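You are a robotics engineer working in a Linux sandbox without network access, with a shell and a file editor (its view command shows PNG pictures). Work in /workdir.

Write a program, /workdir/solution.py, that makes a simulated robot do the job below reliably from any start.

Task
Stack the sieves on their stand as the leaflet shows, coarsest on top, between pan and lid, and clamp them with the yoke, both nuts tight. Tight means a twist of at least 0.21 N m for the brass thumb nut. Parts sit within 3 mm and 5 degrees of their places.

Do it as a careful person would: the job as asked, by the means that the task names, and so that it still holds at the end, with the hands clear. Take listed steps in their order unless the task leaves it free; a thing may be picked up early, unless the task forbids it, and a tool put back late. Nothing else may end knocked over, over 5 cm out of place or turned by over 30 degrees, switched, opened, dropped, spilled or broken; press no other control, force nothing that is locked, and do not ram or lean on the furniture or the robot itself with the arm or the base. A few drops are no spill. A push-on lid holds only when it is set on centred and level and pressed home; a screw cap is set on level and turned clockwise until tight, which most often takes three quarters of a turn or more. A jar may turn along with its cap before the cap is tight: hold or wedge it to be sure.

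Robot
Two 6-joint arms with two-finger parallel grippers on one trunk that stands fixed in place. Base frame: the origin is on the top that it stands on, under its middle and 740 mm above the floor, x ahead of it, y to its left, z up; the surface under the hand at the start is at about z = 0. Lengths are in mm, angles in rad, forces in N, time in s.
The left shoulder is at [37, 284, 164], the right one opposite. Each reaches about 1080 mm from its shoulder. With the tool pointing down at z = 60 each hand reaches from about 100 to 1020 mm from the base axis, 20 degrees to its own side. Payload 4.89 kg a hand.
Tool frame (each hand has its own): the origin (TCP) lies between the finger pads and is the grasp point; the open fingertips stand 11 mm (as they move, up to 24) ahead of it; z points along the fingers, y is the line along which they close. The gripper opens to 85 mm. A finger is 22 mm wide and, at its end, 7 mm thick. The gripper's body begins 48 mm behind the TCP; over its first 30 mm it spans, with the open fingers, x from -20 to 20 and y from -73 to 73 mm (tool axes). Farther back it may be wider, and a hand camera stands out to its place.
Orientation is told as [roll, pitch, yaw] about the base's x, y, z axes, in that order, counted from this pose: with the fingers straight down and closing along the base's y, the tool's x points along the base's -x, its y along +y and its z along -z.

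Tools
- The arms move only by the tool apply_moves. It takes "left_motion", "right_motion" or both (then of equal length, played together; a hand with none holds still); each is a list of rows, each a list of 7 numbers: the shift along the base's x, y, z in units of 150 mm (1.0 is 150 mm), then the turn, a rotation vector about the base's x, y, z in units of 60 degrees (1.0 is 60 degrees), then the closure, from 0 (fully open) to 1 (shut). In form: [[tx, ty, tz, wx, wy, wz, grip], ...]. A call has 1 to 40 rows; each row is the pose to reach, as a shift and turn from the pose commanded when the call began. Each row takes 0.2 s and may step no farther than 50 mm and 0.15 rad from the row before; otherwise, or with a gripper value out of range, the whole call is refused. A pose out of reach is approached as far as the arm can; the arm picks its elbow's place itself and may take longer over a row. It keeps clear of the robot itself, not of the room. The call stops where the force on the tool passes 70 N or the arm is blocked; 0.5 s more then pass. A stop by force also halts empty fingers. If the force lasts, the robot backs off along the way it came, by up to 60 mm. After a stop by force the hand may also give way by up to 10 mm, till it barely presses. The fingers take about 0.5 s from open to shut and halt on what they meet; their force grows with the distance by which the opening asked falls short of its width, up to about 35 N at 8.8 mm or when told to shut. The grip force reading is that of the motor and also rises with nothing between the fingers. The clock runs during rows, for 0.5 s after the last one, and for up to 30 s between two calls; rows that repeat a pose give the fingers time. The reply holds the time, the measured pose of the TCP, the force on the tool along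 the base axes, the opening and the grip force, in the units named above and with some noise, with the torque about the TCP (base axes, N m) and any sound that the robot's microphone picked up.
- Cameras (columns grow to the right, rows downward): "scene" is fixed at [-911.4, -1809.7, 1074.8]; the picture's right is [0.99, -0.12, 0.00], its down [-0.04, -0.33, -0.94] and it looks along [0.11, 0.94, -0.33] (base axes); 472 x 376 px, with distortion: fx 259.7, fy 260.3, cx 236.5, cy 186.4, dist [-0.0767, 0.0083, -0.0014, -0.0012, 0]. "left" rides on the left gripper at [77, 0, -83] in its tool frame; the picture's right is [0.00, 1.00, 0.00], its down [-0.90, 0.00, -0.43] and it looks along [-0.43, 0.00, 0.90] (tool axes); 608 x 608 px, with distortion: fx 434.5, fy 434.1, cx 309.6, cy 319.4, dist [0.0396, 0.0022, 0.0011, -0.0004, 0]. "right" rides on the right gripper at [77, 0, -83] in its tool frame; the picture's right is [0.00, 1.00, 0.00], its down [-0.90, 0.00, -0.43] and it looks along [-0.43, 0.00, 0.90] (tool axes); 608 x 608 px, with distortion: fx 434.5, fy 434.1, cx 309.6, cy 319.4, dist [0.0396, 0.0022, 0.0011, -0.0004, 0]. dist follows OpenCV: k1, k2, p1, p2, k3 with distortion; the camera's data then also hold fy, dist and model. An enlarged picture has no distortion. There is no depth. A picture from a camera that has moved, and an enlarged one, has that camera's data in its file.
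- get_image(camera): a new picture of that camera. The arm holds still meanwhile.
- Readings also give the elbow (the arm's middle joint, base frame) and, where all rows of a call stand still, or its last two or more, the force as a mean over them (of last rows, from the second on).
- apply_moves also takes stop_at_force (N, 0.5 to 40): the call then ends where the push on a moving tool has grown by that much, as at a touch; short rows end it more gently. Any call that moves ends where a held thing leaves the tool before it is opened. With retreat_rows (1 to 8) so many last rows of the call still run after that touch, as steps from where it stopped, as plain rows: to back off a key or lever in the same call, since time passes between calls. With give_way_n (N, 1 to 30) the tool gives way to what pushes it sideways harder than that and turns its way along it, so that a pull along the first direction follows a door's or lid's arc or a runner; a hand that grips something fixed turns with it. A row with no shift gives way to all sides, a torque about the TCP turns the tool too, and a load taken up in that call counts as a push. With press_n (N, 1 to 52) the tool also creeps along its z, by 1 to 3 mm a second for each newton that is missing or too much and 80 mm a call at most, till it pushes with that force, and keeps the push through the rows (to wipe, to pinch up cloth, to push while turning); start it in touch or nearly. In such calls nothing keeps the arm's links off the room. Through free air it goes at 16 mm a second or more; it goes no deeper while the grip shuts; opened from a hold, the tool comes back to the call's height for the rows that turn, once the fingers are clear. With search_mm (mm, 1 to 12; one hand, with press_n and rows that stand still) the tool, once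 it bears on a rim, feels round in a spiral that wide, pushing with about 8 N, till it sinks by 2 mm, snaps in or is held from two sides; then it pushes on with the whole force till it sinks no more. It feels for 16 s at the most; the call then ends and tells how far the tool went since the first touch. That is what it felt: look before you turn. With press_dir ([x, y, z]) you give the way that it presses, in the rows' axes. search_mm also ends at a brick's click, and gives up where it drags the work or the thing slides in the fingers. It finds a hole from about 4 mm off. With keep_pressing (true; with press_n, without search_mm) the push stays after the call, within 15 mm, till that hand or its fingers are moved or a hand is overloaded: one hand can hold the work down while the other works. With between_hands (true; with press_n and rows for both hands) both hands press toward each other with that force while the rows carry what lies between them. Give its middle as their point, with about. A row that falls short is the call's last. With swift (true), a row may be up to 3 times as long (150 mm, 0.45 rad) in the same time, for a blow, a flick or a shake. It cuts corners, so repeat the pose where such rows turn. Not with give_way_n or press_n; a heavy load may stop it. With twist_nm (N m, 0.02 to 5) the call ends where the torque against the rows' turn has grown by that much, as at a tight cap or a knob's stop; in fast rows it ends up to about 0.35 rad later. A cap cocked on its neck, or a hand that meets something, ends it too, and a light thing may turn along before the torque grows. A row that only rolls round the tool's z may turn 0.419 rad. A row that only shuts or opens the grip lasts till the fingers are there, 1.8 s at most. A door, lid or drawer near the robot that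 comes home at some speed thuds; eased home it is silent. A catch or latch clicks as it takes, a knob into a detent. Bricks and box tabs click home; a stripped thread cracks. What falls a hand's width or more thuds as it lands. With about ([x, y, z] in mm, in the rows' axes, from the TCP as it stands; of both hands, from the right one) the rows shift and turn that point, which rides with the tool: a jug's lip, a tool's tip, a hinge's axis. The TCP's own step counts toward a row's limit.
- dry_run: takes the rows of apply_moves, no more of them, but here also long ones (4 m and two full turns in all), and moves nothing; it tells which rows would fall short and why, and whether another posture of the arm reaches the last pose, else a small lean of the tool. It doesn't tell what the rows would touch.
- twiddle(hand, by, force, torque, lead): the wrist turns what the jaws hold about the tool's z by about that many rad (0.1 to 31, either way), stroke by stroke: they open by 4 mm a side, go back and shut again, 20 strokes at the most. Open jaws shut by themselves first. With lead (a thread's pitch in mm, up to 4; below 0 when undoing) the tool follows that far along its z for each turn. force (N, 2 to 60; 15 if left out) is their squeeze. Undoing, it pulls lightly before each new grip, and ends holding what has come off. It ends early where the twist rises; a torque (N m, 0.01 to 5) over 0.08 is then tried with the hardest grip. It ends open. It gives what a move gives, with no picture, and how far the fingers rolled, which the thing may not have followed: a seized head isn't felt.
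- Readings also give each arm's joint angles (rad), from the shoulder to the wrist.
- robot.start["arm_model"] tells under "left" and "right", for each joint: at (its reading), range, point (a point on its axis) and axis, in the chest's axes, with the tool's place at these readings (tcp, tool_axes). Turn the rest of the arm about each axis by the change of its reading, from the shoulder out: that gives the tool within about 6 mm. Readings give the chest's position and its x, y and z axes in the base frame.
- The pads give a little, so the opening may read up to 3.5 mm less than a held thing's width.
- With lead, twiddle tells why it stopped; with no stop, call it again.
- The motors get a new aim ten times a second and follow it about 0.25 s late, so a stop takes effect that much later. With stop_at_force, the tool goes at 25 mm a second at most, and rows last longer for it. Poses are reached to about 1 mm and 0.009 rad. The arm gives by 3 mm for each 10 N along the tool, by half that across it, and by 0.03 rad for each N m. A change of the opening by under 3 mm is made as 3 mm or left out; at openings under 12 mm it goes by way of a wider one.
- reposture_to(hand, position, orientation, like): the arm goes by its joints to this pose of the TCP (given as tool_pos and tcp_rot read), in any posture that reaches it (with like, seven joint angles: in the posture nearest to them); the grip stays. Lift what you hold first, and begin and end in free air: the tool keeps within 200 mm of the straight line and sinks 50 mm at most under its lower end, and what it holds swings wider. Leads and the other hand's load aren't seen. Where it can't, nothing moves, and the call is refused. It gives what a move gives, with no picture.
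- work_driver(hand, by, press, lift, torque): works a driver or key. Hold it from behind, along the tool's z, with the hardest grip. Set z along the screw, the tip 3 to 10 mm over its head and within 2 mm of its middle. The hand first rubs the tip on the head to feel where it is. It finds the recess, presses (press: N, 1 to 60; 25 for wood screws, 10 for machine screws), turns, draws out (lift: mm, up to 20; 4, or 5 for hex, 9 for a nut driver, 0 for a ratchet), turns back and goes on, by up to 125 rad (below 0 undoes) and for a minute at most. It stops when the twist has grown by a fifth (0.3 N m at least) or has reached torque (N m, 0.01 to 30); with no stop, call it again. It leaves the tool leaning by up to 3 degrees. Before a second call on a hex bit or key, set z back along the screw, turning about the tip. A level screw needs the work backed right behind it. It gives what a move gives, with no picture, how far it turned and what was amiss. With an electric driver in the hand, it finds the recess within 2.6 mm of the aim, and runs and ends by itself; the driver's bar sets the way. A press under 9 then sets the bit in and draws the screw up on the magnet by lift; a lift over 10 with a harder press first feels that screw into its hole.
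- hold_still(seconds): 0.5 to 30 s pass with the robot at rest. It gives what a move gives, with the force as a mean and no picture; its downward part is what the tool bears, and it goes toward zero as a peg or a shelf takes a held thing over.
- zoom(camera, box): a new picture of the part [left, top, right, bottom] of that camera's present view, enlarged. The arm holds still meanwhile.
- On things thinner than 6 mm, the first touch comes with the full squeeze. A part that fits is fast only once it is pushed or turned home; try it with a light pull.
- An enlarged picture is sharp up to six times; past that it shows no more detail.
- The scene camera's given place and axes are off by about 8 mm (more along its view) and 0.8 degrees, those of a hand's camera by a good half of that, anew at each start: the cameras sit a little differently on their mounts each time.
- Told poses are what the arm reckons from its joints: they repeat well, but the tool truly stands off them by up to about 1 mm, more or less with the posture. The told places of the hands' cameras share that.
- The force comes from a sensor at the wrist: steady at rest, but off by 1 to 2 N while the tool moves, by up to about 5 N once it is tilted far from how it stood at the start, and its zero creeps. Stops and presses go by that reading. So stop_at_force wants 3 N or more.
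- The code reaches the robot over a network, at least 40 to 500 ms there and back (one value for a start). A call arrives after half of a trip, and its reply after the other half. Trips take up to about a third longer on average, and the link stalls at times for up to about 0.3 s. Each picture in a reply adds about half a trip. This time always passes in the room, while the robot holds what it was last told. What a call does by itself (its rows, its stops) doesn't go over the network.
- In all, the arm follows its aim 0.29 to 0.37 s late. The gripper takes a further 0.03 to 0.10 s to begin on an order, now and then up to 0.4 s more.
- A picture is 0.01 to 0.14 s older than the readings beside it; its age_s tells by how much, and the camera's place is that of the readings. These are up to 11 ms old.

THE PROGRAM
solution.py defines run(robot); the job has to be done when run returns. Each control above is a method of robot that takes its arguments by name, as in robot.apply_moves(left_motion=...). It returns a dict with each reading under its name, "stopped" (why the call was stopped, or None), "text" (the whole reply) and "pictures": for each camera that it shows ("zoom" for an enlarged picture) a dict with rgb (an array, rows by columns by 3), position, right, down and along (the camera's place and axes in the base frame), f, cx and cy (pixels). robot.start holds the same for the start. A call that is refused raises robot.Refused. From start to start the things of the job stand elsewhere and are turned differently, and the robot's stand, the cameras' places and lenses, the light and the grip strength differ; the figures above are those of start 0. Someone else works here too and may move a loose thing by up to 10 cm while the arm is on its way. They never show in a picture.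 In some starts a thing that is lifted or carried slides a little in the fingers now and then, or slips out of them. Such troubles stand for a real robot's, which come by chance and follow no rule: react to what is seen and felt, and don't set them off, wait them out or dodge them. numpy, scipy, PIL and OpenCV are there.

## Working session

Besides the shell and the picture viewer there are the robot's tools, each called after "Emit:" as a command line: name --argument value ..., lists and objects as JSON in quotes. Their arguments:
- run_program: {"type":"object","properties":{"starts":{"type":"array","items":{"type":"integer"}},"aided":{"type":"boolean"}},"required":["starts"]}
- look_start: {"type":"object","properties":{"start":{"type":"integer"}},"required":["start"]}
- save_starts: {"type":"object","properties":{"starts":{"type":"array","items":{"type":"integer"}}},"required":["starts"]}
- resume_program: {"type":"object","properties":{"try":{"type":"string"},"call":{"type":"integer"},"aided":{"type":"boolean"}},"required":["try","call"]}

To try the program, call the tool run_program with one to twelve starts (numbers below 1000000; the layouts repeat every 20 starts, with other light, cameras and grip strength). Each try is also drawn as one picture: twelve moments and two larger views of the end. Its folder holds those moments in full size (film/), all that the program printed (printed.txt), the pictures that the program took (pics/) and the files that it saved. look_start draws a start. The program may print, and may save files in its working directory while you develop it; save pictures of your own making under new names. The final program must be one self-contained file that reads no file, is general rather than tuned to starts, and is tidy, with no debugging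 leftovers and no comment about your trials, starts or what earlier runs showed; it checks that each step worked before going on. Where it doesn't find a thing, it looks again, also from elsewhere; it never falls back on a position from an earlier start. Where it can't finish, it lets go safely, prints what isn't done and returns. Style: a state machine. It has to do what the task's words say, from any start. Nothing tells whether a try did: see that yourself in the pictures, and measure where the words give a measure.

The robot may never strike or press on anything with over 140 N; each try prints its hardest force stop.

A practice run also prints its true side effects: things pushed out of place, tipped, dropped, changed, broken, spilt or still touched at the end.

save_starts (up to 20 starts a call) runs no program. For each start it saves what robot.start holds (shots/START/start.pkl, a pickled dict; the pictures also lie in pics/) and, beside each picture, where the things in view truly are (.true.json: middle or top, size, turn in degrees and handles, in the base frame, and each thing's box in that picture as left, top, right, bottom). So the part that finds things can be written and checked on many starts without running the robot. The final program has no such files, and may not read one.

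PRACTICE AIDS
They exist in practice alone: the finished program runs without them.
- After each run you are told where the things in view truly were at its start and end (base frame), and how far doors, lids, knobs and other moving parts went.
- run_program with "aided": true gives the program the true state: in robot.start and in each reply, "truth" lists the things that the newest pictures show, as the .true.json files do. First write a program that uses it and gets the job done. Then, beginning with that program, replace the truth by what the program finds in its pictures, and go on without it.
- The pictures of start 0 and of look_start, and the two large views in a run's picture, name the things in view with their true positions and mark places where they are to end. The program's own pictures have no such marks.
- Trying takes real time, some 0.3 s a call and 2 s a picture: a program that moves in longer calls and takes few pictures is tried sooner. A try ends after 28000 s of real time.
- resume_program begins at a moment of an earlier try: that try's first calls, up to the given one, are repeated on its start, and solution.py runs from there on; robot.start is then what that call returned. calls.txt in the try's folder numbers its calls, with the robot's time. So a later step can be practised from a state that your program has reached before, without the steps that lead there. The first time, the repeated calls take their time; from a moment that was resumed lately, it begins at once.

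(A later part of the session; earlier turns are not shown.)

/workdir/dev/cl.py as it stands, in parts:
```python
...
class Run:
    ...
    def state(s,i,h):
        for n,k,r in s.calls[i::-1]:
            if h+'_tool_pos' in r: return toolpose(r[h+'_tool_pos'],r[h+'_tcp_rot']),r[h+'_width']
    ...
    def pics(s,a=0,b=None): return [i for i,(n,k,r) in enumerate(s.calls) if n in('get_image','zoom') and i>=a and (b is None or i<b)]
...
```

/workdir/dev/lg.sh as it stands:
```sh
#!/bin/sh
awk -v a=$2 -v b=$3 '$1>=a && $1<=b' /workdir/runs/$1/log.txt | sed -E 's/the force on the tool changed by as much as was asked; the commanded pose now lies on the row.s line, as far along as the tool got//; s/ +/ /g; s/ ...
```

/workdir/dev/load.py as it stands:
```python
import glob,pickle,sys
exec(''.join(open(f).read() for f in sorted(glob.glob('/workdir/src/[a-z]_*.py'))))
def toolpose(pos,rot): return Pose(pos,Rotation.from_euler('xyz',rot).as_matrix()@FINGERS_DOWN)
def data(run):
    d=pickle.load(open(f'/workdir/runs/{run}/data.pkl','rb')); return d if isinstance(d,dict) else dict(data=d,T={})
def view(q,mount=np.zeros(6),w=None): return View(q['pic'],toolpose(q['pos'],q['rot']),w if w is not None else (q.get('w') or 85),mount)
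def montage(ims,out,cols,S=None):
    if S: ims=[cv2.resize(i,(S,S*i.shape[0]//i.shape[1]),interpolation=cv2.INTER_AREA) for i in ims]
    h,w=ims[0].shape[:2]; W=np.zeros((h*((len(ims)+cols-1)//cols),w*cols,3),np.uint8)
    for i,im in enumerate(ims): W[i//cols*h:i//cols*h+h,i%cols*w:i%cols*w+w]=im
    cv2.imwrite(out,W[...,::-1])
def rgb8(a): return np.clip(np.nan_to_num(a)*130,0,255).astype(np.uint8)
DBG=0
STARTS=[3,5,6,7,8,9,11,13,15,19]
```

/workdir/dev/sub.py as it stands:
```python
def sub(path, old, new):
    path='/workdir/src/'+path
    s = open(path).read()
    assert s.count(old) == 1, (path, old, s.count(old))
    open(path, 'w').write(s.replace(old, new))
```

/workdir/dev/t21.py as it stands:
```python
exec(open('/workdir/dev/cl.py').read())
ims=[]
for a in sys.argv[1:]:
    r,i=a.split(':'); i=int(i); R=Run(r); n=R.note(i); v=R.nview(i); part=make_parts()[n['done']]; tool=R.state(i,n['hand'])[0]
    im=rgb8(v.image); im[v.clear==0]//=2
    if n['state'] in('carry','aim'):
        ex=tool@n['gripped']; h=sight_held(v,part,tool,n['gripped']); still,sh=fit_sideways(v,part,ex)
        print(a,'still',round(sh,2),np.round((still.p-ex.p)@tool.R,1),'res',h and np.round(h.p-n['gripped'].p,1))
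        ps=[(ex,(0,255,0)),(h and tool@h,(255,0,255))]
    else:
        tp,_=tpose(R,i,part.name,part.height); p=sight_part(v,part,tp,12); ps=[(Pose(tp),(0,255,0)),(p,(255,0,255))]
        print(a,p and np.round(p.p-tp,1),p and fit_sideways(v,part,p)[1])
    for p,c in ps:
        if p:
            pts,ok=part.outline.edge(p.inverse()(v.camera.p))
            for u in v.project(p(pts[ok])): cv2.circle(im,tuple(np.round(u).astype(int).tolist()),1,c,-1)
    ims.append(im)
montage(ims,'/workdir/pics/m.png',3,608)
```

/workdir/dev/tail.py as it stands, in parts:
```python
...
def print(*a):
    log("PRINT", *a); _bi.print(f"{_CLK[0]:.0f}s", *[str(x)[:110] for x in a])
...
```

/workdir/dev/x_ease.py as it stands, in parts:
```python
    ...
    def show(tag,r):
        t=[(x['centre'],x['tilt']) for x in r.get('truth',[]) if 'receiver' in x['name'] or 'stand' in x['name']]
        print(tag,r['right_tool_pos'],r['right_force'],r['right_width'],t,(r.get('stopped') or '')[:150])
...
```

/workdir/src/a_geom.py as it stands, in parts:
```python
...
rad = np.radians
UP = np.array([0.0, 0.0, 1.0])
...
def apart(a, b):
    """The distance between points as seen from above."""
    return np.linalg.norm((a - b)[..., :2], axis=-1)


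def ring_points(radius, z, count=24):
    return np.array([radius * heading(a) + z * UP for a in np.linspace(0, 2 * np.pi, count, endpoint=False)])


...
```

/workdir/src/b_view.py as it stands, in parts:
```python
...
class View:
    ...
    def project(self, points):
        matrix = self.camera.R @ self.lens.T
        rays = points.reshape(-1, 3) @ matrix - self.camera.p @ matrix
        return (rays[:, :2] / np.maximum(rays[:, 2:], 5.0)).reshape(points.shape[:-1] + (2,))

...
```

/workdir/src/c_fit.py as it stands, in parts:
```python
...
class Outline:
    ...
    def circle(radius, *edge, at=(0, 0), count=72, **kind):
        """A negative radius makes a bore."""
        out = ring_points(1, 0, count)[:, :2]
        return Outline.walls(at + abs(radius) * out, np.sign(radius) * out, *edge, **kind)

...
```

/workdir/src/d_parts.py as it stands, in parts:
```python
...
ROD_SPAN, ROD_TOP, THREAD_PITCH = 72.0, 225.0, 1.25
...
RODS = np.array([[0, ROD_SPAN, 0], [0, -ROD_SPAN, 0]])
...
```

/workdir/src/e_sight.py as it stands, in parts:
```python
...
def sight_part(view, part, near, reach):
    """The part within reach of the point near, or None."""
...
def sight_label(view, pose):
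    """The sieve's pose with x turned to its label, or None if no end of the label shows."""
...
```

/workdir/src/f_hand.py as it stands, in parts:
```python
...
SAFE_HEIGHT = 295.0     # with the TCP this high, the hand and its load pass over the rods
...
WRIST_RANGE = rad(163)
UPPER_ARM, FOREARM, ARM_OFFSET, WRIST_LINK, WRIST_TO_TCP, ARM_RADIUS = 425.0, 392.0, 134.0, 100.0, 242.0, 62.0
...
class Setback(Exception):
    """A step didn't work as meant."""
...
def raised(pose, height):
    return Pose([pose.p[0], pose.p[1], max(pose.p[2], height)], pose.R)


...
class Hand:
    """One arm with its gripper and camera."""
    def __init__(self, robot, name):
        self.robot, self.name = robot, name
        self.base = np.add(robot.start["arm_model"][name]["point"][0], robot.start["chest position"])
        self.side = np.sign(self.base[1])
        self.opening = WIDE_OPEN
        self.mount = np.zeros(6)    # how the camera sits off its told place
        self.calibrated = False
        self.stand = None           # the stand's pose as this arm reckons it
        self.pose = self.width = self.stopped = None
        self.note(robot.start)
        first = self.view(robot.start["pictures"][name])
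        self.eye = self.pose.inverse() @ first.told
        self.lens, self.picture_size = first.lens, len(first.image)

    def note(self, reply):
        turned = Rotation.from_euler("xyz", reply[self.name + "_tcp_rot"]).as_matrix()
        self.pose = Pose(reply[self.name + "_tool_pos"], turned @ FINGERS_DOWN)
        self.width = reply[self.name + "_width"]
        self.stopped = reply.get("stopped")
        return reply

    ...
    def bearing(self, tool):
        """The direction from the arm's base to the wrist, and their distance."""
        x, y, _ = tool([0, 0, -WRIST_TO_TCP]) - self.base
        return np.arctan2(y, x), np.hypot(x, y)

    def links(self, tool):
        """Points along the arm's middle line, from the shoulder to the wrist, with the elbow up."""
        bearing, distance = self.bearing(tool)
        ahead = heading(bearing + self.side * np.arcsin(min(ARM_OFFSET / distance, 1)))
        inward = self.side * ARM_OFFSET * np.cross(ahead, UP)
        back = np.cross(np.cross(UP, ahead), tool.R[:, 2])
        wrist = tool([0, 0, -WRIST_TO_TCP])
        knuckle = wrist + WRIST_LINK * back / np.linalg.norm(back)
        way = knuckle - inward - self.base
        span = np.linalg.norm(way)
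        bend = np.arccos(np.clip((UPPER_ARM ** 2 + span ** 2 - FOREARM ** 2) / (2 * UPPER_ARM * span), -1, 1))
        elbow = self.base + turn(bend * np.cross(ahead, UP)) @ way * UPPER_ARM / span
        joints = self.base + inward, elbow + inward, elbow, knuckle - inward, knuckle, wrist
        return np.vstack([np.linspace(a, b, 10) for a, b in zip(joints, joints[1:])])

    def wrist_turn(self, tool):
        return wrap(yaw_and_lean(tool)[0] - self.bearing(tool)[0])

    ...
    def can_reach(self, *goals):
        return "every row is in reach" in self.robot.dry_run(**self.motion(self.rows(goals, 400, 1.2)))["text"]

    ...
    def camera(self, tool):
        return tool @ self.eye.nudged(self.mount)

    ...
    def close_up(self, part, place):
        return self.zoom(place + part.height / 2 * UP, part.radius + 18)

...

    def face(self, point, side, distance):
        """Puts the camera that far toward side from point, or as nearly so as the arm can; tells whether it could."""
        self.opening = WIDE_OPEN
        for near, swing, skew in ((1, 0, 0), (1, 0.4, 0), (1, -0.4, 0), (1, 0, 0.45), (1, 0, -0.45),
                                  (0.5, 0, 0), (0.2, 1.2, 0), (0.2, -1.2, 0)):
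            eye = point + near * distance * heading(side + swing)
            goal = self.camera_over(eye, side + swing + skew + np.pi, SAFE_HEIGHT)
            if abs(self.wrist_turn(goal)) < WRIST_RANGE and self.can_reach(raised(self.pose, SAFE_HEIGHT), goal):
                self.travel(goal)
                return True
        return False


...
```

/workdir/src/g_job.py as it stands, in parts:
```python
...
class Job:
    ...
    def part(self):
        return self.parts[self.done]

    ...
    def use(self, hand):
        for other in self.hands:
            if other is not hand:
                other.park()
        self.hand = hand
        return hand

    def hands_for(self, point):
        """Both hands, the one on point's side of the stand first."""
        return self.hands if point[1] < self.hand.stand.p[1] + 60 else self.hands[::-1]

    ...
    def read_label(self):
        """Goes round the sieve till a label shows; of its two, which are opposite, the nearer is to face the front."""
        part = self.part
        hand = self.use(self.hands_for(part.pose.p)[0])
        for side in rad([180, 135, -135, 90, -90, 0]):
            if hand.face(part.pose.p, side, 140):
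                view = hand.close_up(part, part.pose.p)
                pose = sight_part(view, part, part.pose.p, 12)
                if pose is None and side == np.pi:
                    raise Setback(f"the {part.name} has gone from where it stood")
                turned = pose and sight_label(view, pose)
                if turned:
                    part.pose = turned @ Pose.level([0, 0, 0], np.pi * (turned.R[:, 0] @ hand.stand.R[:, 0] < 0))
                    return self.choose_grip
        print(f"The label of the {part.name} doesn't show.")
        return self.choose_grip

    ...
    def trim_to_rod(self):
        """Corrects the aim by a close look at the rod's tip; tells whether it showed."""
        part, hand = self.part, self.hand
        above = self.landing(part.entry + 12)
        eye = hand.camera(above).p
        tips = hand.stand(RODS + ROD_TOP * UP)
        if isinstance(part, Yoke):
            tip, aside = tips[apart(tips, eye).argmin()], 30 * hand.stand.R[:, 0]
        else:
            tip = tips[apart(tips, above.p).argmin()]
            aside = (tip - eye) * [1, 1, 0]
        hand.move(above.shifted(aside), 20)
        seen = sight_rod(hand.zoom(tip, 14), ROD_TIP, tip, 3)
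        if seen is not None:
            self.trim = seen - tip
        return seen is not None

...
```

View /workdir/pics/m.png

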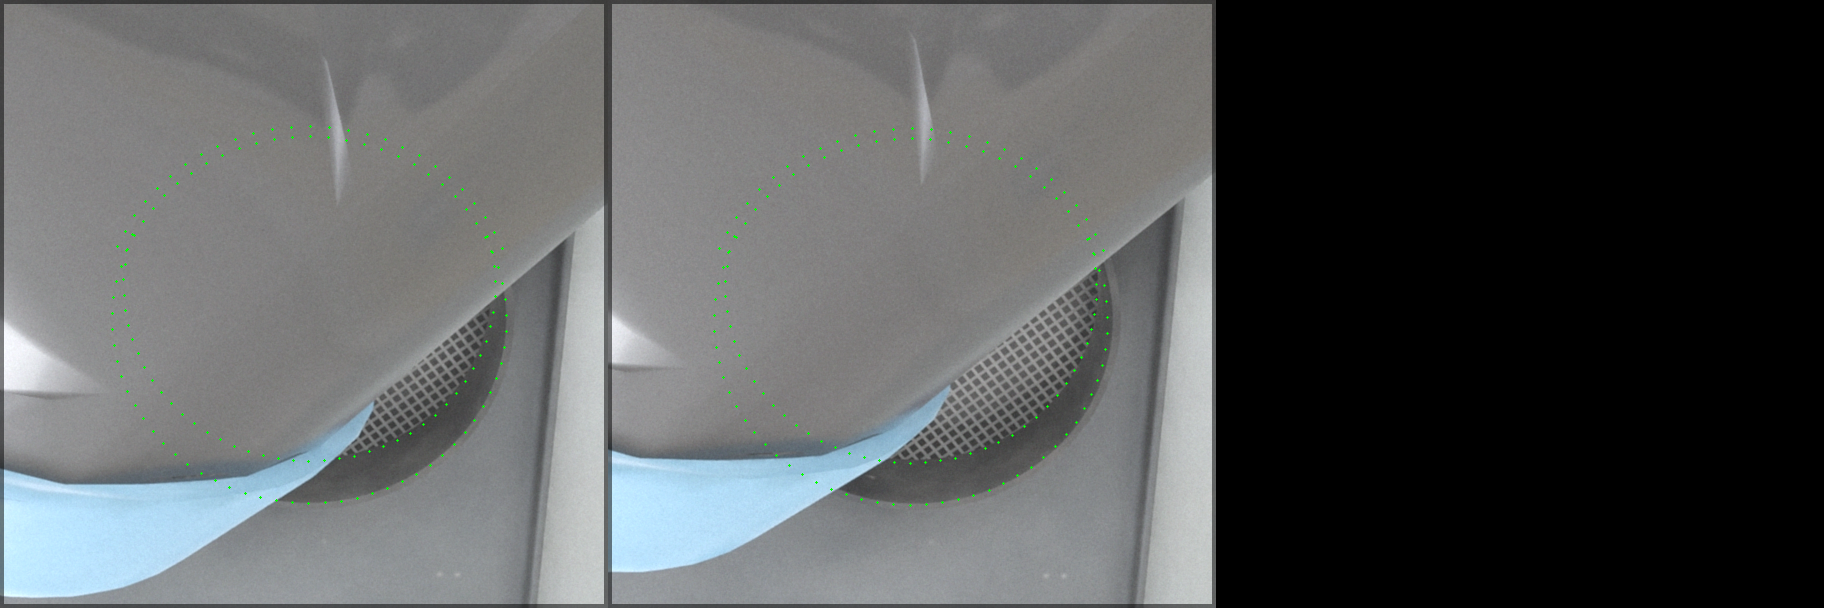

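```bash
cd /workdir && export OMP_NUM_THREADS=1 && cat > dev/t47.py <<'E'
exec(open('/workdir/dev/cl.py').read())
R=Run('025_start133')
print(R.start['arm_model']['left'])
for i in range(246,292):
    n,k,r=R.calls[i]
    if n=='dry_run': print(i,n,r['text'][:200].replace('\n',' | '))
    else: print(i,n,r.get('left_tool_pos'),r.get('left_tcp_rot'),r.get('left_joint angles'),r.get('left_elbow'),r.get('stopped'))
E
python3 dev/t47.py; python3 dev/t21.py 025_start133:251 025_start133:260 2>&1 | tail -3
```

```text
{'at': [-0.04136, 0.10961, 0.0, 1.50029, 1.61024, 1.56957, -0.04259], 'range': [[-2.96706, 2.96706], [-1.65806, 1.95477], [0.0, 0.0], [0.03491, 2.86234], [-1.15192, 4.76475], [-2.96706, 2.96706], [-3.05433, 3.05433]], 'point': [[60.0, 420.0, 0.0], [65.7, 282.1, 0.0], [65.7, 282.1, 0.0], [106.7, 414.9, 422.5], [498.1, 431.1, 407.1], [503.4, 304.2, 407.1], [603.3, 308.3, 307.2]], 'axis': [[0.0, 0.0, -1.0], [-0.0414, 0.9991, 0.0], [0.0, 0.0, 0.0], [-0.0414, 0.9991, 0.0], [0.0414, -0.9991, 0.0], [0.9991, 0.0414, 0.0003], [-0.0004, 0.0012, 1.0]], 'slides': [False, False, False, False, False, False, False], 'tcp': [603.4, 308.1, 165.1], 'tool_axes': [[-1.0, 0.0012, -0.0004], [0.0012, 1.0, -0.0012], [0.0004, -0.0012, -1.0]]}
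246 dry_run every row is in reach
247 apply_moves [199.5, 15.4, 295.0] [-0.005, -0.002, 0.005] [0.92, -0.201, 0.0, 1.883, 1.688, 1.569, 0.923] [3.1, 483.0, 581.1] None
248 zoom None None None None None
249 dry_run every row is in reach
250 apply_moves [181.9, 348.3, 294.7] [0.003, 0.0, -0.009] [-0.709, -1.162, 0.0, 2.187, 1.026, 1.573, -0.717] [-231.9, 160.8, 333.0] None
251 get_image None None None None None
252 zoom None None None None None
253 zoom None None None None None
254 zoom None None None None None
255 zoom None None None None None
256 zoom None None None None None
257 zoom None None None None None
258 dry_run every row is in reach
259 apply_moves [208.5, 355.3, 295.3] [0.004, 0.004, 0.002] [-0.55, -1.037, 0.0, 2.196, 1.157, 1.576, -0.55] [-247.9, 222.7, 379.8] None
260 get_image None None None None None
261 zoom None None None None None
262 dry_run every row is in reach
263 apply_moves [180.7, 349.7, 294.9] [-0.003, -0.002, 0.002] [-0.778, -1.18, 0.0, 2.182, 1.0, 1.567, -0.777] [-215.0, 139.1, 326.1] None
264 zoom None None None None None
265 dry_run every row is in reach
266 apply_moves [180.7, 349.8, 294.9] [-0.003, 0.0, 0.002] [-0.778, -1.18, 0.0, 2.182, 1.0, 1.567, -0.777] [-215.0, 139.1, 326.1] None
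267 get_image None None None None None
268 zoom None None None None None
269 zoom None None None None None
270 zoom None None None None None
271 zoom None None None None None
272 zoom None None None None None
273 zoom None None None None None
274 zoom None None None None None
275 zoom None None None None None
276 dry_run every row is in reach
277 apply_moves [208.9, 354.7, 295.1] [0.004, 0.005, 0.002] [-0.543, -1.033, 0.0, 2.196, 1.159, 1.576, -0.541] [-249.0, 225.9, 381.0] None
278 get_image None None None None None
279 zoom None None None None None
280 dry_run every row is in reach
281 apply_moves [200.0, 14.9, 294.9] [0.0, -0.003, -0.007] [0.922, -0.197, 0.0, 1.881, 1.688, 1.574, 0.915] [3.9, 481.9, 581.0] None
282 get_image None None None None None
283 dry_run every row is in reach
284 apply_moves [199.0, 15.0, 294.9] [0.0, -0.005, -0.007] [0.923, -0.197, 0.0, 1.881, 1.686, 1.574, 0.916] [3.9, 481.9, 581.0] None
285 zoom None None None None None
286 dry_run every row is in reach
287 apply_moves [181.5, 349.3, 295.0] [-0.004, 0.005, 0.002] [-0.74, -1.164, 0.0, 2.182, 1.012, 1.571, -0.738] [-223.2, 152.0, 332.0] None
288 zoom None None None None None
289 dry_run every row is in reach
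290 apply_moves [180.5, 351.2, 295.3] [0.0, -0.004, 0.003] [-0.805, -1.19, 0.0, 2.18, 0.993, 1.569, -0.801] [-209.0, 130.8, 322.0] None
291 get_image None None None None None
025_start133:251 None None
025_start133:260 [-1.3 -0.5  1.8] 0.4507042253521127
```

```bash
cd /workdir && export OMP_NUM_THREADS=1 && cat dev/load.py | head -40; cat > dev/t48.py <<'E'
exec(open('/workdir/dev/cl.py').read())
import glob,os
class FR: 
    def __init__(s,start): s.start=start
out=[]
for d in sorted(glob.glob('/workdir/runs/02[15]_*')):
    name=os.path.basename(d); R=Run(name)
    H={h:Hand(FR(R.start),h) for h in('left','right')}
    for i in R.pics():
        n=R.notes[i]
        if not n or n['state'] not in('read_label','find') : continue
        if R.calls[i-1][0]!='apply_moves': continue
        n=R.note(i)
        if not n['pose']: continue
        h=H[R.calls[i][1]['camera']]; tool=R.state(i,h.name)[0]
        eye=h.camera(tool).p; p=n['pose'].p
        if apart(eye,p)>170: continue
        L=h.links(tool)
        L=np.vstack([np.linspace(h.base,L[0],5),L[:20]])
        gap=cdist(np.linspace(eye,p,20),L).min()
        out.append((round(gap),round(h.bearing(tool)[1]),name,i,n['state'],np.round(p).tolist(),np.round(eye).tolist()))
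out.sort()
seen=set()
for o in out:
    key=(o[2],o[4],o[0]//8)
    if key in seen: continue
    seen.add(key); print(o)
    if len(seen)>30: break
E
python3 dev/t48.py
```

```text
import glob,pickle,sys
exec(''.join(open(f).read() for f in sorted(glob.glob('/workdir/src/[a-z]_*.py'))))
def toolpose(pos,rot): return Pose(pos,Rotation.from_euler('xyz',rot).as_matrix()@FINGERS_DOWN)
def data(run):
    d=pickle.load(open(f'/workdir/runs/{run}/data.pkl','rb')); return d if isinstance(d,dict) else dict(data=d,T={})
def view(q,mount=np.zeros(6),w=None): return View(q['pic'],toolpose(q['pos'],q['rot']),w if w is not None else (q.get('w') or 85),mount)
def montage(ims,out,cols,S=None):
    if S: ims=[cv2.resize(i,(S,S*i.shape[0]//i.shape[1]),interpolation=cv2.INTER_AREA) for i in ims]
    h,w=ims[0].shape[:2]; W=np.zeros((h*((len(ims)+cols-1)//cols),w*cols,3),np.uint8)
    for i,im in enumerate(ims): W[i//cols*h:i//cols*h+h,i%cols*w:i%cols*w+w]=im
    cv2.imwrite(out,W[...,::-1])
def rgb8(a): return np.clip(np.nan_to_num(a)*130,0,255).astype(np.uint8)
DBG=0
STARTS=[3,5,6,7,8,9,11,13,15,19]
(33, 138, '025_start133', 291, 'find', [246.0, 344.0, 6.0], [102.0, 350.0, 378.0])
(37, 139, '025_start133', 264, 'read_label', [246.0, 344.0, 7.0], [102.0, 349.0, 378.0])
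(40, 140, '025_start133', 384, 'read_label', [246.0, 344.0, 7.0], [103.0, 349.0, 378.0])
(40, 141, '025_start133', 435, 'find', [246.0, 344.0, 7.0], [103.0, 350.0, 378.0])
(75, 163, '025_start133', 398, 'find', [246.0, 344.0, 7.0], [131.0, 356.0, 378.0])
(94, 179, '025_start145', 308, 'find', [238.0, -374.0, 11.0], [156.0, -375.0, 380.0])
(97, 181, '025_start125', 428, 'find', [239.0, -373.0, 10.0], [159.0, -375.0, 379.0])
(103, 192, '025_start134', 320, 'find', [228.0, -330.0, 10.0], [152.0, -331.0, 379.0])
(105, 191, '021_start121', 385, 'find', [231.0, -333.0, 11.0], [153.0, -330.0, 379.0])
(109, 193, '025_start138', 299, 'find', [232.0, -315.0, 11.0], [147.0, -317.0, 379.0])
(114, 199, '025_start136', 373, 'find', [234.0, -319.0, 11.0], [155.0, -320.0, 379.0])
(116, 178, '021_start128', 222, 'find', [297.0, 402.0, 6.0], [159.0, 398.0, 379.0])
(116, 179, '021_start128', 226, 'read_label', [296.0, 402.0, 6.0], [160.0, 400.0, 379.0])
(118, 204, '021_start118', 333, 'find', [232.0, -315.0, 10.0], [160.0, -317.0, 379.0])
(119, 202, '025_start131', 343, 'find', [235.0, -314.0, 10.0], [156.0, -314.0, 378.0])
(120, 204, '021_start123', 345, 'find', [234.0, -315.0, 10.0], [155.0, -313.0, 379.0])
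(121, 203, '025_start139', 287, 'find', [233.0, -311.0, 11.0], [154.0, -307.0, 379.0])
(122, 184, '021_start127', 258, 'read_label', [296.0, 353.0, 6.0], [155.0, 355.0, 378.0])
(122, 204, '021_start126', 273, 'find', [233.0, -310.0, 11.0], [154.0, -306.0, 379.0])
(122, 205, '025_start130', 277, 'find', [231.0, -303.0, 11.0], [152.0, -302.0, 378.0])
(123, 207, '021_start120', 280, 'find', [235.0, -316.0, 10.0], [161.0, -314.0, 379.0])
(123, 208, '021_start119', 284, 'find', [231.0, -310.0, 10.0], [158.0, -307.0, 376.0])
(124, 185, '021_start127', 254, 'find', [296.0, 352.0, 8.0], [155.0, 354.0, 379.0])
(124, 206, '021_start124', 272, 'find', [234.0, -315.0, 11.0], [157.0, -310.0, 378.0])
(124, 207, '025_start135', 307, 'find', [234.0, -314.0, 10.0], [161.0, -310.0, 378.0])
(125, 183, '025_start136', 440, 'find', [314.0, -420.0, 4.0], [165.0, -420.0, 379.0])
(126, 186, '021_start122', 218, 'find', [296.0, 352.0, 8.0], [155.0, 350.0, 379.0])
(127, 187, '021_start122', 222, 'read_label', [296.0, 353.0, 5.0], [157.0, 350.0, 379.0])
(127, 207, '021_start129', 381, 'find', [235.0, -301.0, 11.0], [152.0, -300.0, 379.0])
(129, 185, '025_start138', 366, 'find', [322.0, -419.0, 4.0], [167.0, -422.0, 379.0])
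(129, 187, '021_start121', 413, 'find', [309.0, -366.0, 4.0], [162.0, -364.0, 378.0])
```

```bash
cd /workdir && export OMP_NUM_THREADS=1 && cat > /tmp/e.py <<'E'
exec(open('/workdir/dev/sub.py').read())
sub('f_hand.py','''        """Points along the arm's middle line, from the shoulder to the wrist, with the elbow up."""''','''        """Points along the arm's middle line, ten to a link, from its base to the wrist, with the elbow up."""''')
sub('f_hand.py','''        joints = self.base + inward, elbow + inward,''','''        joints = self.base, self.base + inward, elbow + inward,''')
sub('f_hand.py','''    def face(self, point, side, distance):''','''    def hides(self, tool, point):
        """Whether the arm, up to its elbow, would come between the camera and point."""
        return cdist(np.linspace(self.camera(tool).p, point, 20), self.links(tool)[:30]).min() < ARM_RADIUS + 25

    def face(self, point, side, distance):''')
sub('f_hand.py','''            if abs(self.wrist_turn(goal)) < WRIST_RANGE and self.can_reach(raised(self.pose, SAFE_HEIGHT), goal):
''','''            suits = abs(self.wrist_turn(goal)) < WRIST_RANGE and not self.hides(goal, point)
            if suits and self.can_reach(raised(self.pose, SAFE_HEIGHT), goal):
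''')
sub('g_job.py','''        part = self.part
        hand = self.use(self.hands_for(part.pose.p)[0])
        for side in rad([180, 135, -135, 90, -90, 0]):
            if hand.face(part.pose.p, side, 140):
                view = hand.close_up(part, part.pose.p)
                pose = sight_part(view, part, part.pose.p, 12)
                if pose is None and side == np.pi:
                    raise Setback(f"the {part.name} has gone from where it stood")
                turned = pose and sight_label(view, pose)
''','''        part, shows = self.part, False
        hand = self.use(self.hands_for(part.pose.p)[0])
        for side in rad([180, 135, -135, 90, -90, 0]):
            if hand.face(part.pose.p, side, 140):
                view = hand.close_up(part, part.pose.p)
                pose = sight_part(view, part, part.pose.p, 12)
                shows = shows or pose is not None
                turned = pose and sight_label(view, pose)
''')
sub('g_job.py','''        print(f"The label of the {part.name} doesn't show.")
''','''        if not shows:
            raise Setback(f"the {part.name} doesn't show where it stood")
        print(f"The label of the {part.name} doesn't show.")
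''')
E
python3 /tmp/e.py; cat > dev/t49.py <<'E'
exec(open('/workdir/dev/cl.py').read())
ims=[]
for a in sys.argv[1:]:
    r,i=a.split(':'); i=int(i); R=Run(r); n=R.note(i); v=R.nview(i)
    im=rgb8(v.image); im[v.clear==0]//=2
    for tip in n['stand'](RODS+ROD_TOP*UP):
        for u in v.project(tip+ring_points(4,0)): cv2.circle(im,tuple(np.round(u).astype(int).tolist()),1,(0,255,0),-1)
    print(a,n['state'],n['hand'],R.state(i,n['hand'])[0].p,v.camera.p,n['stand'].p,np.degrees(n['stand'].yaw))
    ims.append(im)
montage(ims,'/workdir/pics/m.png',3,608)
E
sh dev/lg.sh 025_start145 380 520 170 | head -50; python3 dev/t49.py 025_start145:299 025_start125:444 025_start145:297
```

```text
 384.2 #231 .sight_part black sieve near [301. 254. 7.] [301.9 253.9 6.5] yaw 0.0 tilt 0.0
 384.2 #231 FIND black sieve [301.9 253.9 6.5] yaw 0.0 tilt 0.0 T [([302.0, 254.0, 22.0], -52.0, 0)] 
 384.2 #231 RECHECK black sieve T [([302.0, 254.0, 22.0], -52.0, 0)] 
 387.9 #234 .sight_part black sieve near [302. 254. 6.] [302. 253.9 6.5] yaw 0.0 tilt 0.0
 387.9 #234 .sight_label [302. 253.9 6.5] yaw -142.0 tilt 0.0
 387.9 #234 READ_LABEL black sieve [302. 253.9 6.5] yaw -142.0 tilt 0.0 T [([302.0, 254.0, 22.0], -52.0, 0)] 
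 387.9 #235 CHOOSE_GRIP black sieve left cost 6.4 pick -156 lean 0 spare None T [([302.0, 254.0, 22.0], -52.0, 0)] 
 394.5 #238 APPROACH black sieve [302.5 253.6 4.3] yaw -142.0 tilt 0.0 T [([302.0, 254.0, 22.0], -52.0, 0)] 
 400.7 #242 GRIP black sieve held [-1. 0.5 -0.5] [0. 0.3 0.1] at [304.3 253.5 4.3] yaw 62.0 tilt 0.0 w 4.0 T [([304.0, 254.0, 22.0], -50.0, 0)] 
 409.7 #246 .sight_held [-0.65 1.02 -0. ] [-0. 0. -0.]
 409.7 #246 .sight_base [-0.16 0.29 0. ] 0.16
 409.7 #246 CARRY black sieve held [-1.6 1.5 -0.5] [0. 0.3 0.1] at [306.4 -91.6 254.2] yaw 24.1 tilt 0.3 w 4.0 T [([305.0, -91.0, 272.0], -88.0, 0)] 
 412.7 #248 .sight_held [-0.62 1.2 0.01] [-0. -0. -0.]
 412.7 #248 AIM black sieve held [-1.6 1.7 -0.5] [0. 0.3 0.1] at [306.6 -90.3 178. ] yaw 24.1 tilt 0.3 w 4.0 off [ 0.27 -0.17 -0. ] T [([305.0, -90.0, 195.0], -88.0, 0)] 
 418.1 #250 apply_moves {'stop_at_force': 4} stopped in row 10 (left hand): [350.6, -69.6, 198.5] F [-0.4, -0.2, 0.8] w 4.0 []
 421.7 #252 SEAT black sieve T [([305.0, -91.0, 176.0], -88.0, 0)] 
 424.9 #255 .sight_part black sieve near [305. -91. 158.] [304. -91. 159.4] yaw 0.0 tilt 0.0
 424.9 #255 .sight_label [304. -91. 159.4] yaw -178.0 tilt 0.0
 424.9 #255 INSPECT black sieve drift [-1.44 -0.36 0. ] T [([305.0, -91.0, 176.0], -88.0, 0)] 
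 432.6 #260 .sight_part lid near [ 465. -437. 6.] [ 465.3 -436.8 5. ] yaw 0.0 tilt 0.0
 432.6 #260 FIND lid [ 465.3 -436.8 5. ] yaw 0.0 tilt 0.0 T [([467.0, -438.0, 23.0], -89.0, 0)] 
 432.6 #260 RECHECK lid T [([467.0, -438.0, 23.0], -89.0, 0)] 
 432.6 #261 CHOOSE_GRIP lid right cost 4.6 pick 0 lean 0 spare None T [([467.0, -438.0, 23.0], -89.0, 0)] 
 439.5 #264 APPROACH lid [ 465.1 -437.3 4.1] yaw 0.0 tilt 0.0 T [([467.0, -438.0, 23.0], -89.0, 0)] 
 445.4 #268 GRIP lid held [ 0.4 0.8 -0.1] [-0.3 0. 0.2] at [ 464.9 -437.2 4.1] yaw 0.0 tilt 0.0 w 18.0 T [([467.0, -438.0, 23.0], -89.0, 0)] 
 454.4 #272 .sight_held [-1.18 0.18 0.01] [0. 0. 0.]
 454.4 #272 .sight_base [0.17 0.38 0. ] -0.21
 454.4 #272 CARRY lid held [-0.8 1. -0.1] [-0.3 0. 0.2] at [304.3 -88.1 255.7] yaw 47.8 tilt 0.3 w 18.0 T [([306.0, -88.0, 274.0], -41.0, 0)] 
 456.9 #274 .sight_held [-0.79 0.46 -0.01] [ 0. 0. -0.]
 456.9 #274 AIM lid held [-0.4 1.3 -0.1] [-0.3 0. 0.2] at [303.1 -90. 204.6] yaw 48.3 tilt 0.3 w 18.0 off [-0.72 -0.18 0. ] T [([305.0, -90.0, 223.0], -41.0, 0)] 
 461.9 #276 apply_moves {'stop_at_force': 4} stopped in row 10 (right hand): [303.6, -90.6, 224.9] F [-0.5, -0.4, 0.7] w 18.0 []
 464.9 #278 SEAT lid T [([305.0, -90.0, 204.0], -41.0, 0)] 
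 467.7 #281 .sight_part lid near [304. -89. 185.] [303.5 -88.8 185. ] yaw 0.0 tilt 0.0
 467.7 #281 INSPECT lid drift [-0.46 0.4 -0. ] T [([305.0, -90.0, 204.0], -41.0, 0)] 
 471.5 #285 .sight_part yoke near [ 238. -372. 11.] [ 238.2 -372. 10.3] yaw 90.7 tilt 0.0
 471.5 #285 FIND yoke [ 238.2 -372. 10.3] yaw 90.7 tilt 0.0 T [([239.0, -373.0, 17.0], -89.0, 0)] 
 471.5 #285 RECHECK yoke T [([239.0, -373.0, 17.0], -89.0, 0)] 
 471.5 #287 CHOOSE_GRIP yoke right cost 12.5 pick 0 lean 40 spare None T [([239.0, -373.0, 17.0], -89.0, 0)] 
 481.1 #290 APPROACH yoke [ 238.1 -373.3 10.6] yaw 90.7 tilt 0.0 T [([239.0, -373.0, 17.0], -89.0, 0)] 
 487.6 #294 GRIP yoke held [-0.1 0.7 0.1] [-0.1 0. 0.1] at [ 237. -373.5 10.6] yaw 90.6 tilt 0.0 w 36.0 T [([238.0, -373.0, 17.0], -89.0, 0)] 
 495.7 #298 .sight_held [-0.13 -0.08 -0.11] [ 0. -0. -0.]
 498.2 #300 .sight_rod None
 498.2 #300 CARRY yoke held [-0.2 0.7 -0. ] [-0.1 0. 0.1] at [274.1 -89.6 236.7] yaw 90.1 tilt 0.1 w 36.0 T [([275.0, -89.0, 243.0], -90.0, 0)] 
 498.2 #300 PRINT carry: the stand doesn't show where it was
 511.1 #304 apply_moves {'stop_at_force': 5} stopped in row 18 (right hand): [239.1, -366.2, 36.6] F [-2.2, -0.1, -0.9] w 36.0 []
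 515.3 #306 RECOVER yoke T [([239.0, -373.0, 17.0], -89.0, 0)] 
025_start145:299 carry right [274.7 -81.9 262.7] [272.88769585 -87.38017026 371.00691556] [303.92988136 -89.23840432   0.        ] -179.7883114030273
025_start125:444 carry right [275.4 -81.5 263.2] [274.14729979 -88.90004045 375.91993882] [304.80005874 -90.33805342   0.        ] 179.93972570758754
025_start145:297 carry right [305.  -81.4 296. ] [303.18943307 -87.6305704  404.00128801] [303.92988136 -89.23840432   0.        ] -179.7883114030273
```

View /workdir/pics/m.png

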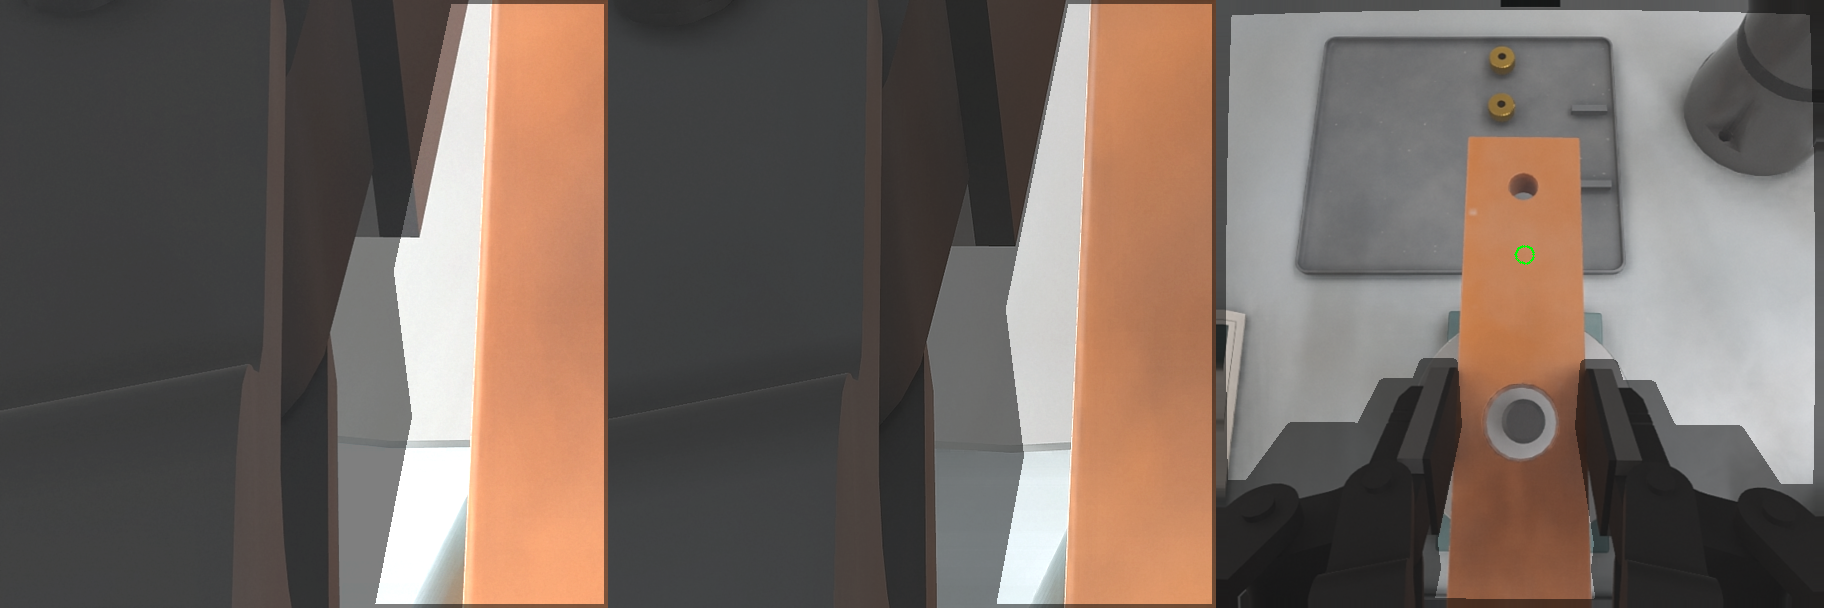

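```bash
cd /workdir && export OMP_NUM_THREADS=1 && cat > /tmp/e.py <<'E'
exec(open('/workdir/dev/sub.py').read())
sub('g_job.py','''        eye = hand.camera(above).p
        tips = hand.stand(RODS + ROD_TOP * UP)
        if isinstance(part, Yoke):
            tip, aside = tips[apart(tips, eye).argmin()], 30 * hand.stand.R[:, 0]
        else:
            tip = tips[apart(tips, above.p).argmin()]
            aside = (tip - eye) * [1, 1, 0]
''','''        tips = hand.stand(RODS + ROD_TOP * UP)
        if isinstance(part, Yoke):
            tip, aside = tips[(tips @ above.R[:, 0]).argmax()], 30 * hand.stand.R[:, 0]
        else:
            tip = tips[apart(tips, above.p).argmin()]
            aside = (tip - hand.camera(above).p) * [1, 1, 0]
''')
E
python3 /tmp/e.py; sh dev/lg.sh 025_start125 100 260 200 | head -70; python3 dev/t21.py 025_start125:102 021_start125:94
```

```text
 103.3 #76 .sight_part pan near [ 331. -304. 4.] [ 330.9 -303.7 4.1] yaw 0.0 tilt 0.0
 103.3 #76 FIND pan [ 330.9 -303.7 4.1] yaw 0.0 tilt 0.0 T [([331.0, -304.0, 22.0], -89.0, 0)] 
 103.3 #76 RECHECK pan T [([331.0, -304.0, 22.0], -89.0, 0)] 
 103.3 #77 CHOOSE_GRIP pan right cost 5.8 pick 120 lean 0 spare None T [([331.0, -304.0, 22.0], -89.0, 0)] 
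 109.4 #80 APPROACH pan [ 330.8 -304.1 4. ] yaw 0.0 tilt 0.0 T [([331.0, -304.0, 22.0], -89.0, 0)] 
 113.9 #84 GRIP pan held [ 1.4 -0.2 -0.2] [ 0.1 0.2 -0.3] at [ 329.7 -305.5 4. ] yaw 120.0 tilt 0.0 w 3.6 T [([330.0, -305.0, 22.0], -91.0, 0)] 
 120.4 #88 .sight_held [0.71 0.78 0. ] [ 0. 0. -0.]
 120.4 #88 .sight_base [-0.3 0.23 0. ] 0.05
 120.4 #88 CARRY pan held [ 2.1 0.6 -0.2] [ 0.1 0.2 -0.3] at [304.2 -90.3 253.2] yaw 179.9 tilt 0.1 w 3.6 T [([305.0, -89.0, 271.0], -31.0, 1)] 
 123.7 #90 .sight_held [0.48 0.51 0. ] [-0. -0. -0.]
 123.7 #90 AIM pan held [ 1.9 0.3 -0.2] [ 0.1 0.2 -0.3] at [305.1 -90.5 43. ] yaw 179.8 tilt 0.2 w 3.6 off [0. 0. 0.] T [([305.0, -90.0, 60.0], -31.0, 1)] 
 132.0 #97 apply_moves {'stop_at_force': 4} stopped in row 9 (right hand): [253.3, -88.2, 66.6] F [-0.2, -0.5, -0.7] w 3.6 []
 140.3 #100 SEAT pan T [([305.0, -90.0, 42.0], -31.0, 2)] 
 143.5 #103 .sight_part pan near [305. -90. 23.] [314.8 -91.1 27.7] yaw -0.3 tilt 22.3
 143.5 #103 INSPECT pan drift [0. 0. 0.] T [([305.0, -90.0, 42.0], -31.0, 2)] 
 143.5 #103 PRINT inspect: the pan sits 11.1 mm and 22 degrees off
 143.5 #103 RECOVER pan T [([305.0, -90.0, 42.0], -31.0, 2)] 
 145.2 #107 .sight_part pan near [305. -90. 24.] [305. -90.3 24.6] yaw 0.0 tilt 0.0
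 145.2 #107 FIND pan [305. -90.3 24.6] yaw 0.0 tilt 0.0 T [([305.0, -90.0, 42.0], -31.0, 2)] 
 147.7 #110 .sight_base [-0.3 -0.26 0. ] 0.02
 147.7 #110 RECHECK pan T [([305.0, -90.0, 42.0], -31.0, 2)] 
 147.7 #111 CHOOSE_GRIP pan right cost 7.1 pick 180 lean 0 spare None T [([305.0, -90.0, 42.0], -31.0, 2)] 
 154.2 #114 APPROACH pan [304.7 -91. 25.6] yaw 0.0 tilt 0.0 T [([305.0, -90.0, 42.0], -31.0, 2)] 
 159.0 #118 GRIP pan held [2.9 1.2 0. ] [-0.3 0.3 0.1] at [303.7 -93.2 25.6] yaw 180.0 tilt 0.0 w 4.0 T [([305.0, -91.0, 42.0], -32.0, 2)] 
 164.1 #122 .sight_held [-2.54 -0.53 0.92] [ 0. -3.4 0. ]
 164.1 #122 .sight_base [-0.3 0.52 0. ] 0.07
 164.1 #122 CARRY pan held [0.3 0.7 1. ] [-0.3 -3.2 0.1] at [305.2 -88.2 253.8] yaw 179.6 tilt 3.6 w 4.0 T [([306.0, -88.0, 271.0], -33.0, 3)] 
 167.5 #124 .sight_held [ 1.52 -0.29 0.08] [ 0. 0. -0.]
 167.5 #124 AIM pan held [4.4 0.9 0.1] [-0.3 0.3 0.1] at [304.6 -93.9 43.4] yaw 180.0 tilt 3.5 w 4.0 off [0. 0. 0.] T [([305.0, -89.0, 59.0], -33.0, 1)] 
 175.8 #131 apply_moves {'stop_at_force': 4} stopped in row 8 (right hand): [254.4, -86.7, 67.7] F [0.2, -0.4, 0.9] w 4.0 []
 183.6 #134 SEAT pan T [([306.0, -89.0, 43.0], -33.0, 3)] 
 186.8 #137 .sight_part pan near [305. -90. 23.] [305.5 -89. 26.1] yaw 0.0 tilt 0.0
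 186.8 #137 INSPECT pan drift [0. 0. 0.] T [([306.0, -89.0, 43.0], -33.0, 3)] 
 186.8 #137 PRINT inspect: the pan sits 3.5 mm and 0 degrees off
 186.8 #137 RECOVER pan T [([306.0, -89.0, 43.0], -33.0, 3)] 
 188.5 #141 .sight_part pan near [305. -89. 26.] None
 188.5 #142 .sight_part pan near [ 312. -130. 26.] None
 188.5 #143 .sight_part pan near [ 283. -129. 26.] None
 188.5 #144 .sight_part pan near [281. -52. 26.] None
 188.5 #145 .sight_part pan near [305. -89. 25.] None
 188.5 #146 .sight_part pan near [258. 75. 25.] None
 188.5 #147 .sight_part pan near [303. 123. 25.] None
 188.5 #148 .sight_part pan near [306. -90. 19.] [305.3 -89.1 26.5] yaw 0.0 tilt 0.0
 188.5 #148 FIND pan [305.3 -89.1 26.5] yaw 0.0 tilt 0.0 T [([306.0, -89.0, 43.0], -33.0, 3)] 
 199.6 #151 .sight_base [ 0.22 -0.28 0. ] -0.01
 199.6 #151 RECHECK pan T [([306.0, -89.0, 43.0], -33.0, 3)] 
 199.6 #152 CHOOSE_GRIP pan right cost 11.9 pick 0 lean 0 spare None T [([306.0, -89.0, 43.0], -33.0, 3)] 
 205.9 #155 APPROACH pan [305.8 -88.1 25.4] yaw 0.0 tilt 3.0 T [([306.0, -89.0, 43.0], -33.0, 3)] 
 210.7 #159 GRIP pan held [-0.1 0.3 -0.5] [ 0. -0. 0.2] at [306.1 -88.1 25.4] yaw 0.0 tilt 3.0 w 4.0 T [([306.0, -89.0, 43.0], -33.0, 3)] 
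 220.0 #163 .sight_held [1.76 0.5 0.01] [-0. -0. 0.]
 220.0 #163 .sight_base [-0.41 0.31 0. ] 0.05
 220.0 #163 CARRY pan held [ 1.6 0.8 -0.5] [ 0. -0. 0.2] at [304.5 -91.8 254.5] yaw 179.8 tilt 0.2 w 4.0 T [([305.0, -91.0, 272.0], 146.0, 1)] 
 223.2 #165 .sight_held [ 2.03 -0.03 -0.11] [0. 0. 0.]
 223.2 #165 AIM pan held [ 1.9 0.2 -0.6] [ 0. -0. 0.2] at [305.2 -90.3 43. ] yaw 179.9 tilt 0.4 w 4.0 off [0. 0. 0.] T [([306.0, -89.0, 60.0], 146.0, 1)] 
 226.8 #167 apply_moves {'stop_at_force': 4} stopped in row 9 (right hand): [253.6, -89.2, 65.3] F [0.5, 0.1, -1.5] w 4.0 []
 235.5 #170 SEAT pan T [([305.0, -90.0, 41.0], 147.0, 0)] 
 238.7 #173 .sight_part pan near [305. -90. 23.] [304.7 -89.9 23.9] yaw 0.0 tilt 0.0
 238.7 #173 INSPECT pan drift [-0.14 0.45 0. ] T [([305.0, -90.0, 41.0], 147.0, 0)] 
 244.1 #178 .sight_part blue sieve near [442. 256. 4.] [442.3 255.9 3.5] yaw 0.0 tilt 0.0
 244.1 #178 FIND blue sieve [442.3 255.9 3.5] yaw 0.0 tilt 0.0 T [([442.0, 253.0, 22.0], -120.0, 0)] 
 244.1 #178 RECHECK blue sieve T [([442.0, 253.0, 22.0], -120.0, 0)] 
 245.8 #181 .sight_part blue sieve near [442. 256. 3.] [442.1 255.8 3.6] yaw 0.0 tilt 0.0
 245.8 #181 .sight_label [442.1 255.8 3.6] yaw 150.0 tilt 0.0
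 245.8 #181 READ_LABEL blue sieve [442.1 255.8 3.6] yaw 150.0 tilt 0.0 T [([442.0, 253.0, 22.0], -120.0, 0)] 
 245.8 #182 CHOOSE_GRIP blue sieve left cost 9.2 pick 0 lean 0 spare None T [([442.0, 253.0, 22.0], -120.0, 0)] 
 252.7 #185 APPROACH blue sieve [442.9 255. 3. ] yaw 150.0 tilt 0.0 T [([442.0, 253.0, 22.0], -120.0, 0)] 
 257.3 #189 GRIP blue sieve held [ 1. -0.2 -0.3] [-0.1 0.1 -0.3] at [443.6 255.7 3. ] yaw 150.0 tilt 0.0 w 4.0 T [([443.0, 254.0, 22.0], -119.0, 0)] 
025_start125:102 [ 9.8 -1.1  3.2] 0.63125
021_start125:94 [ 9.2 -1.5  2.9] 0.64375
```

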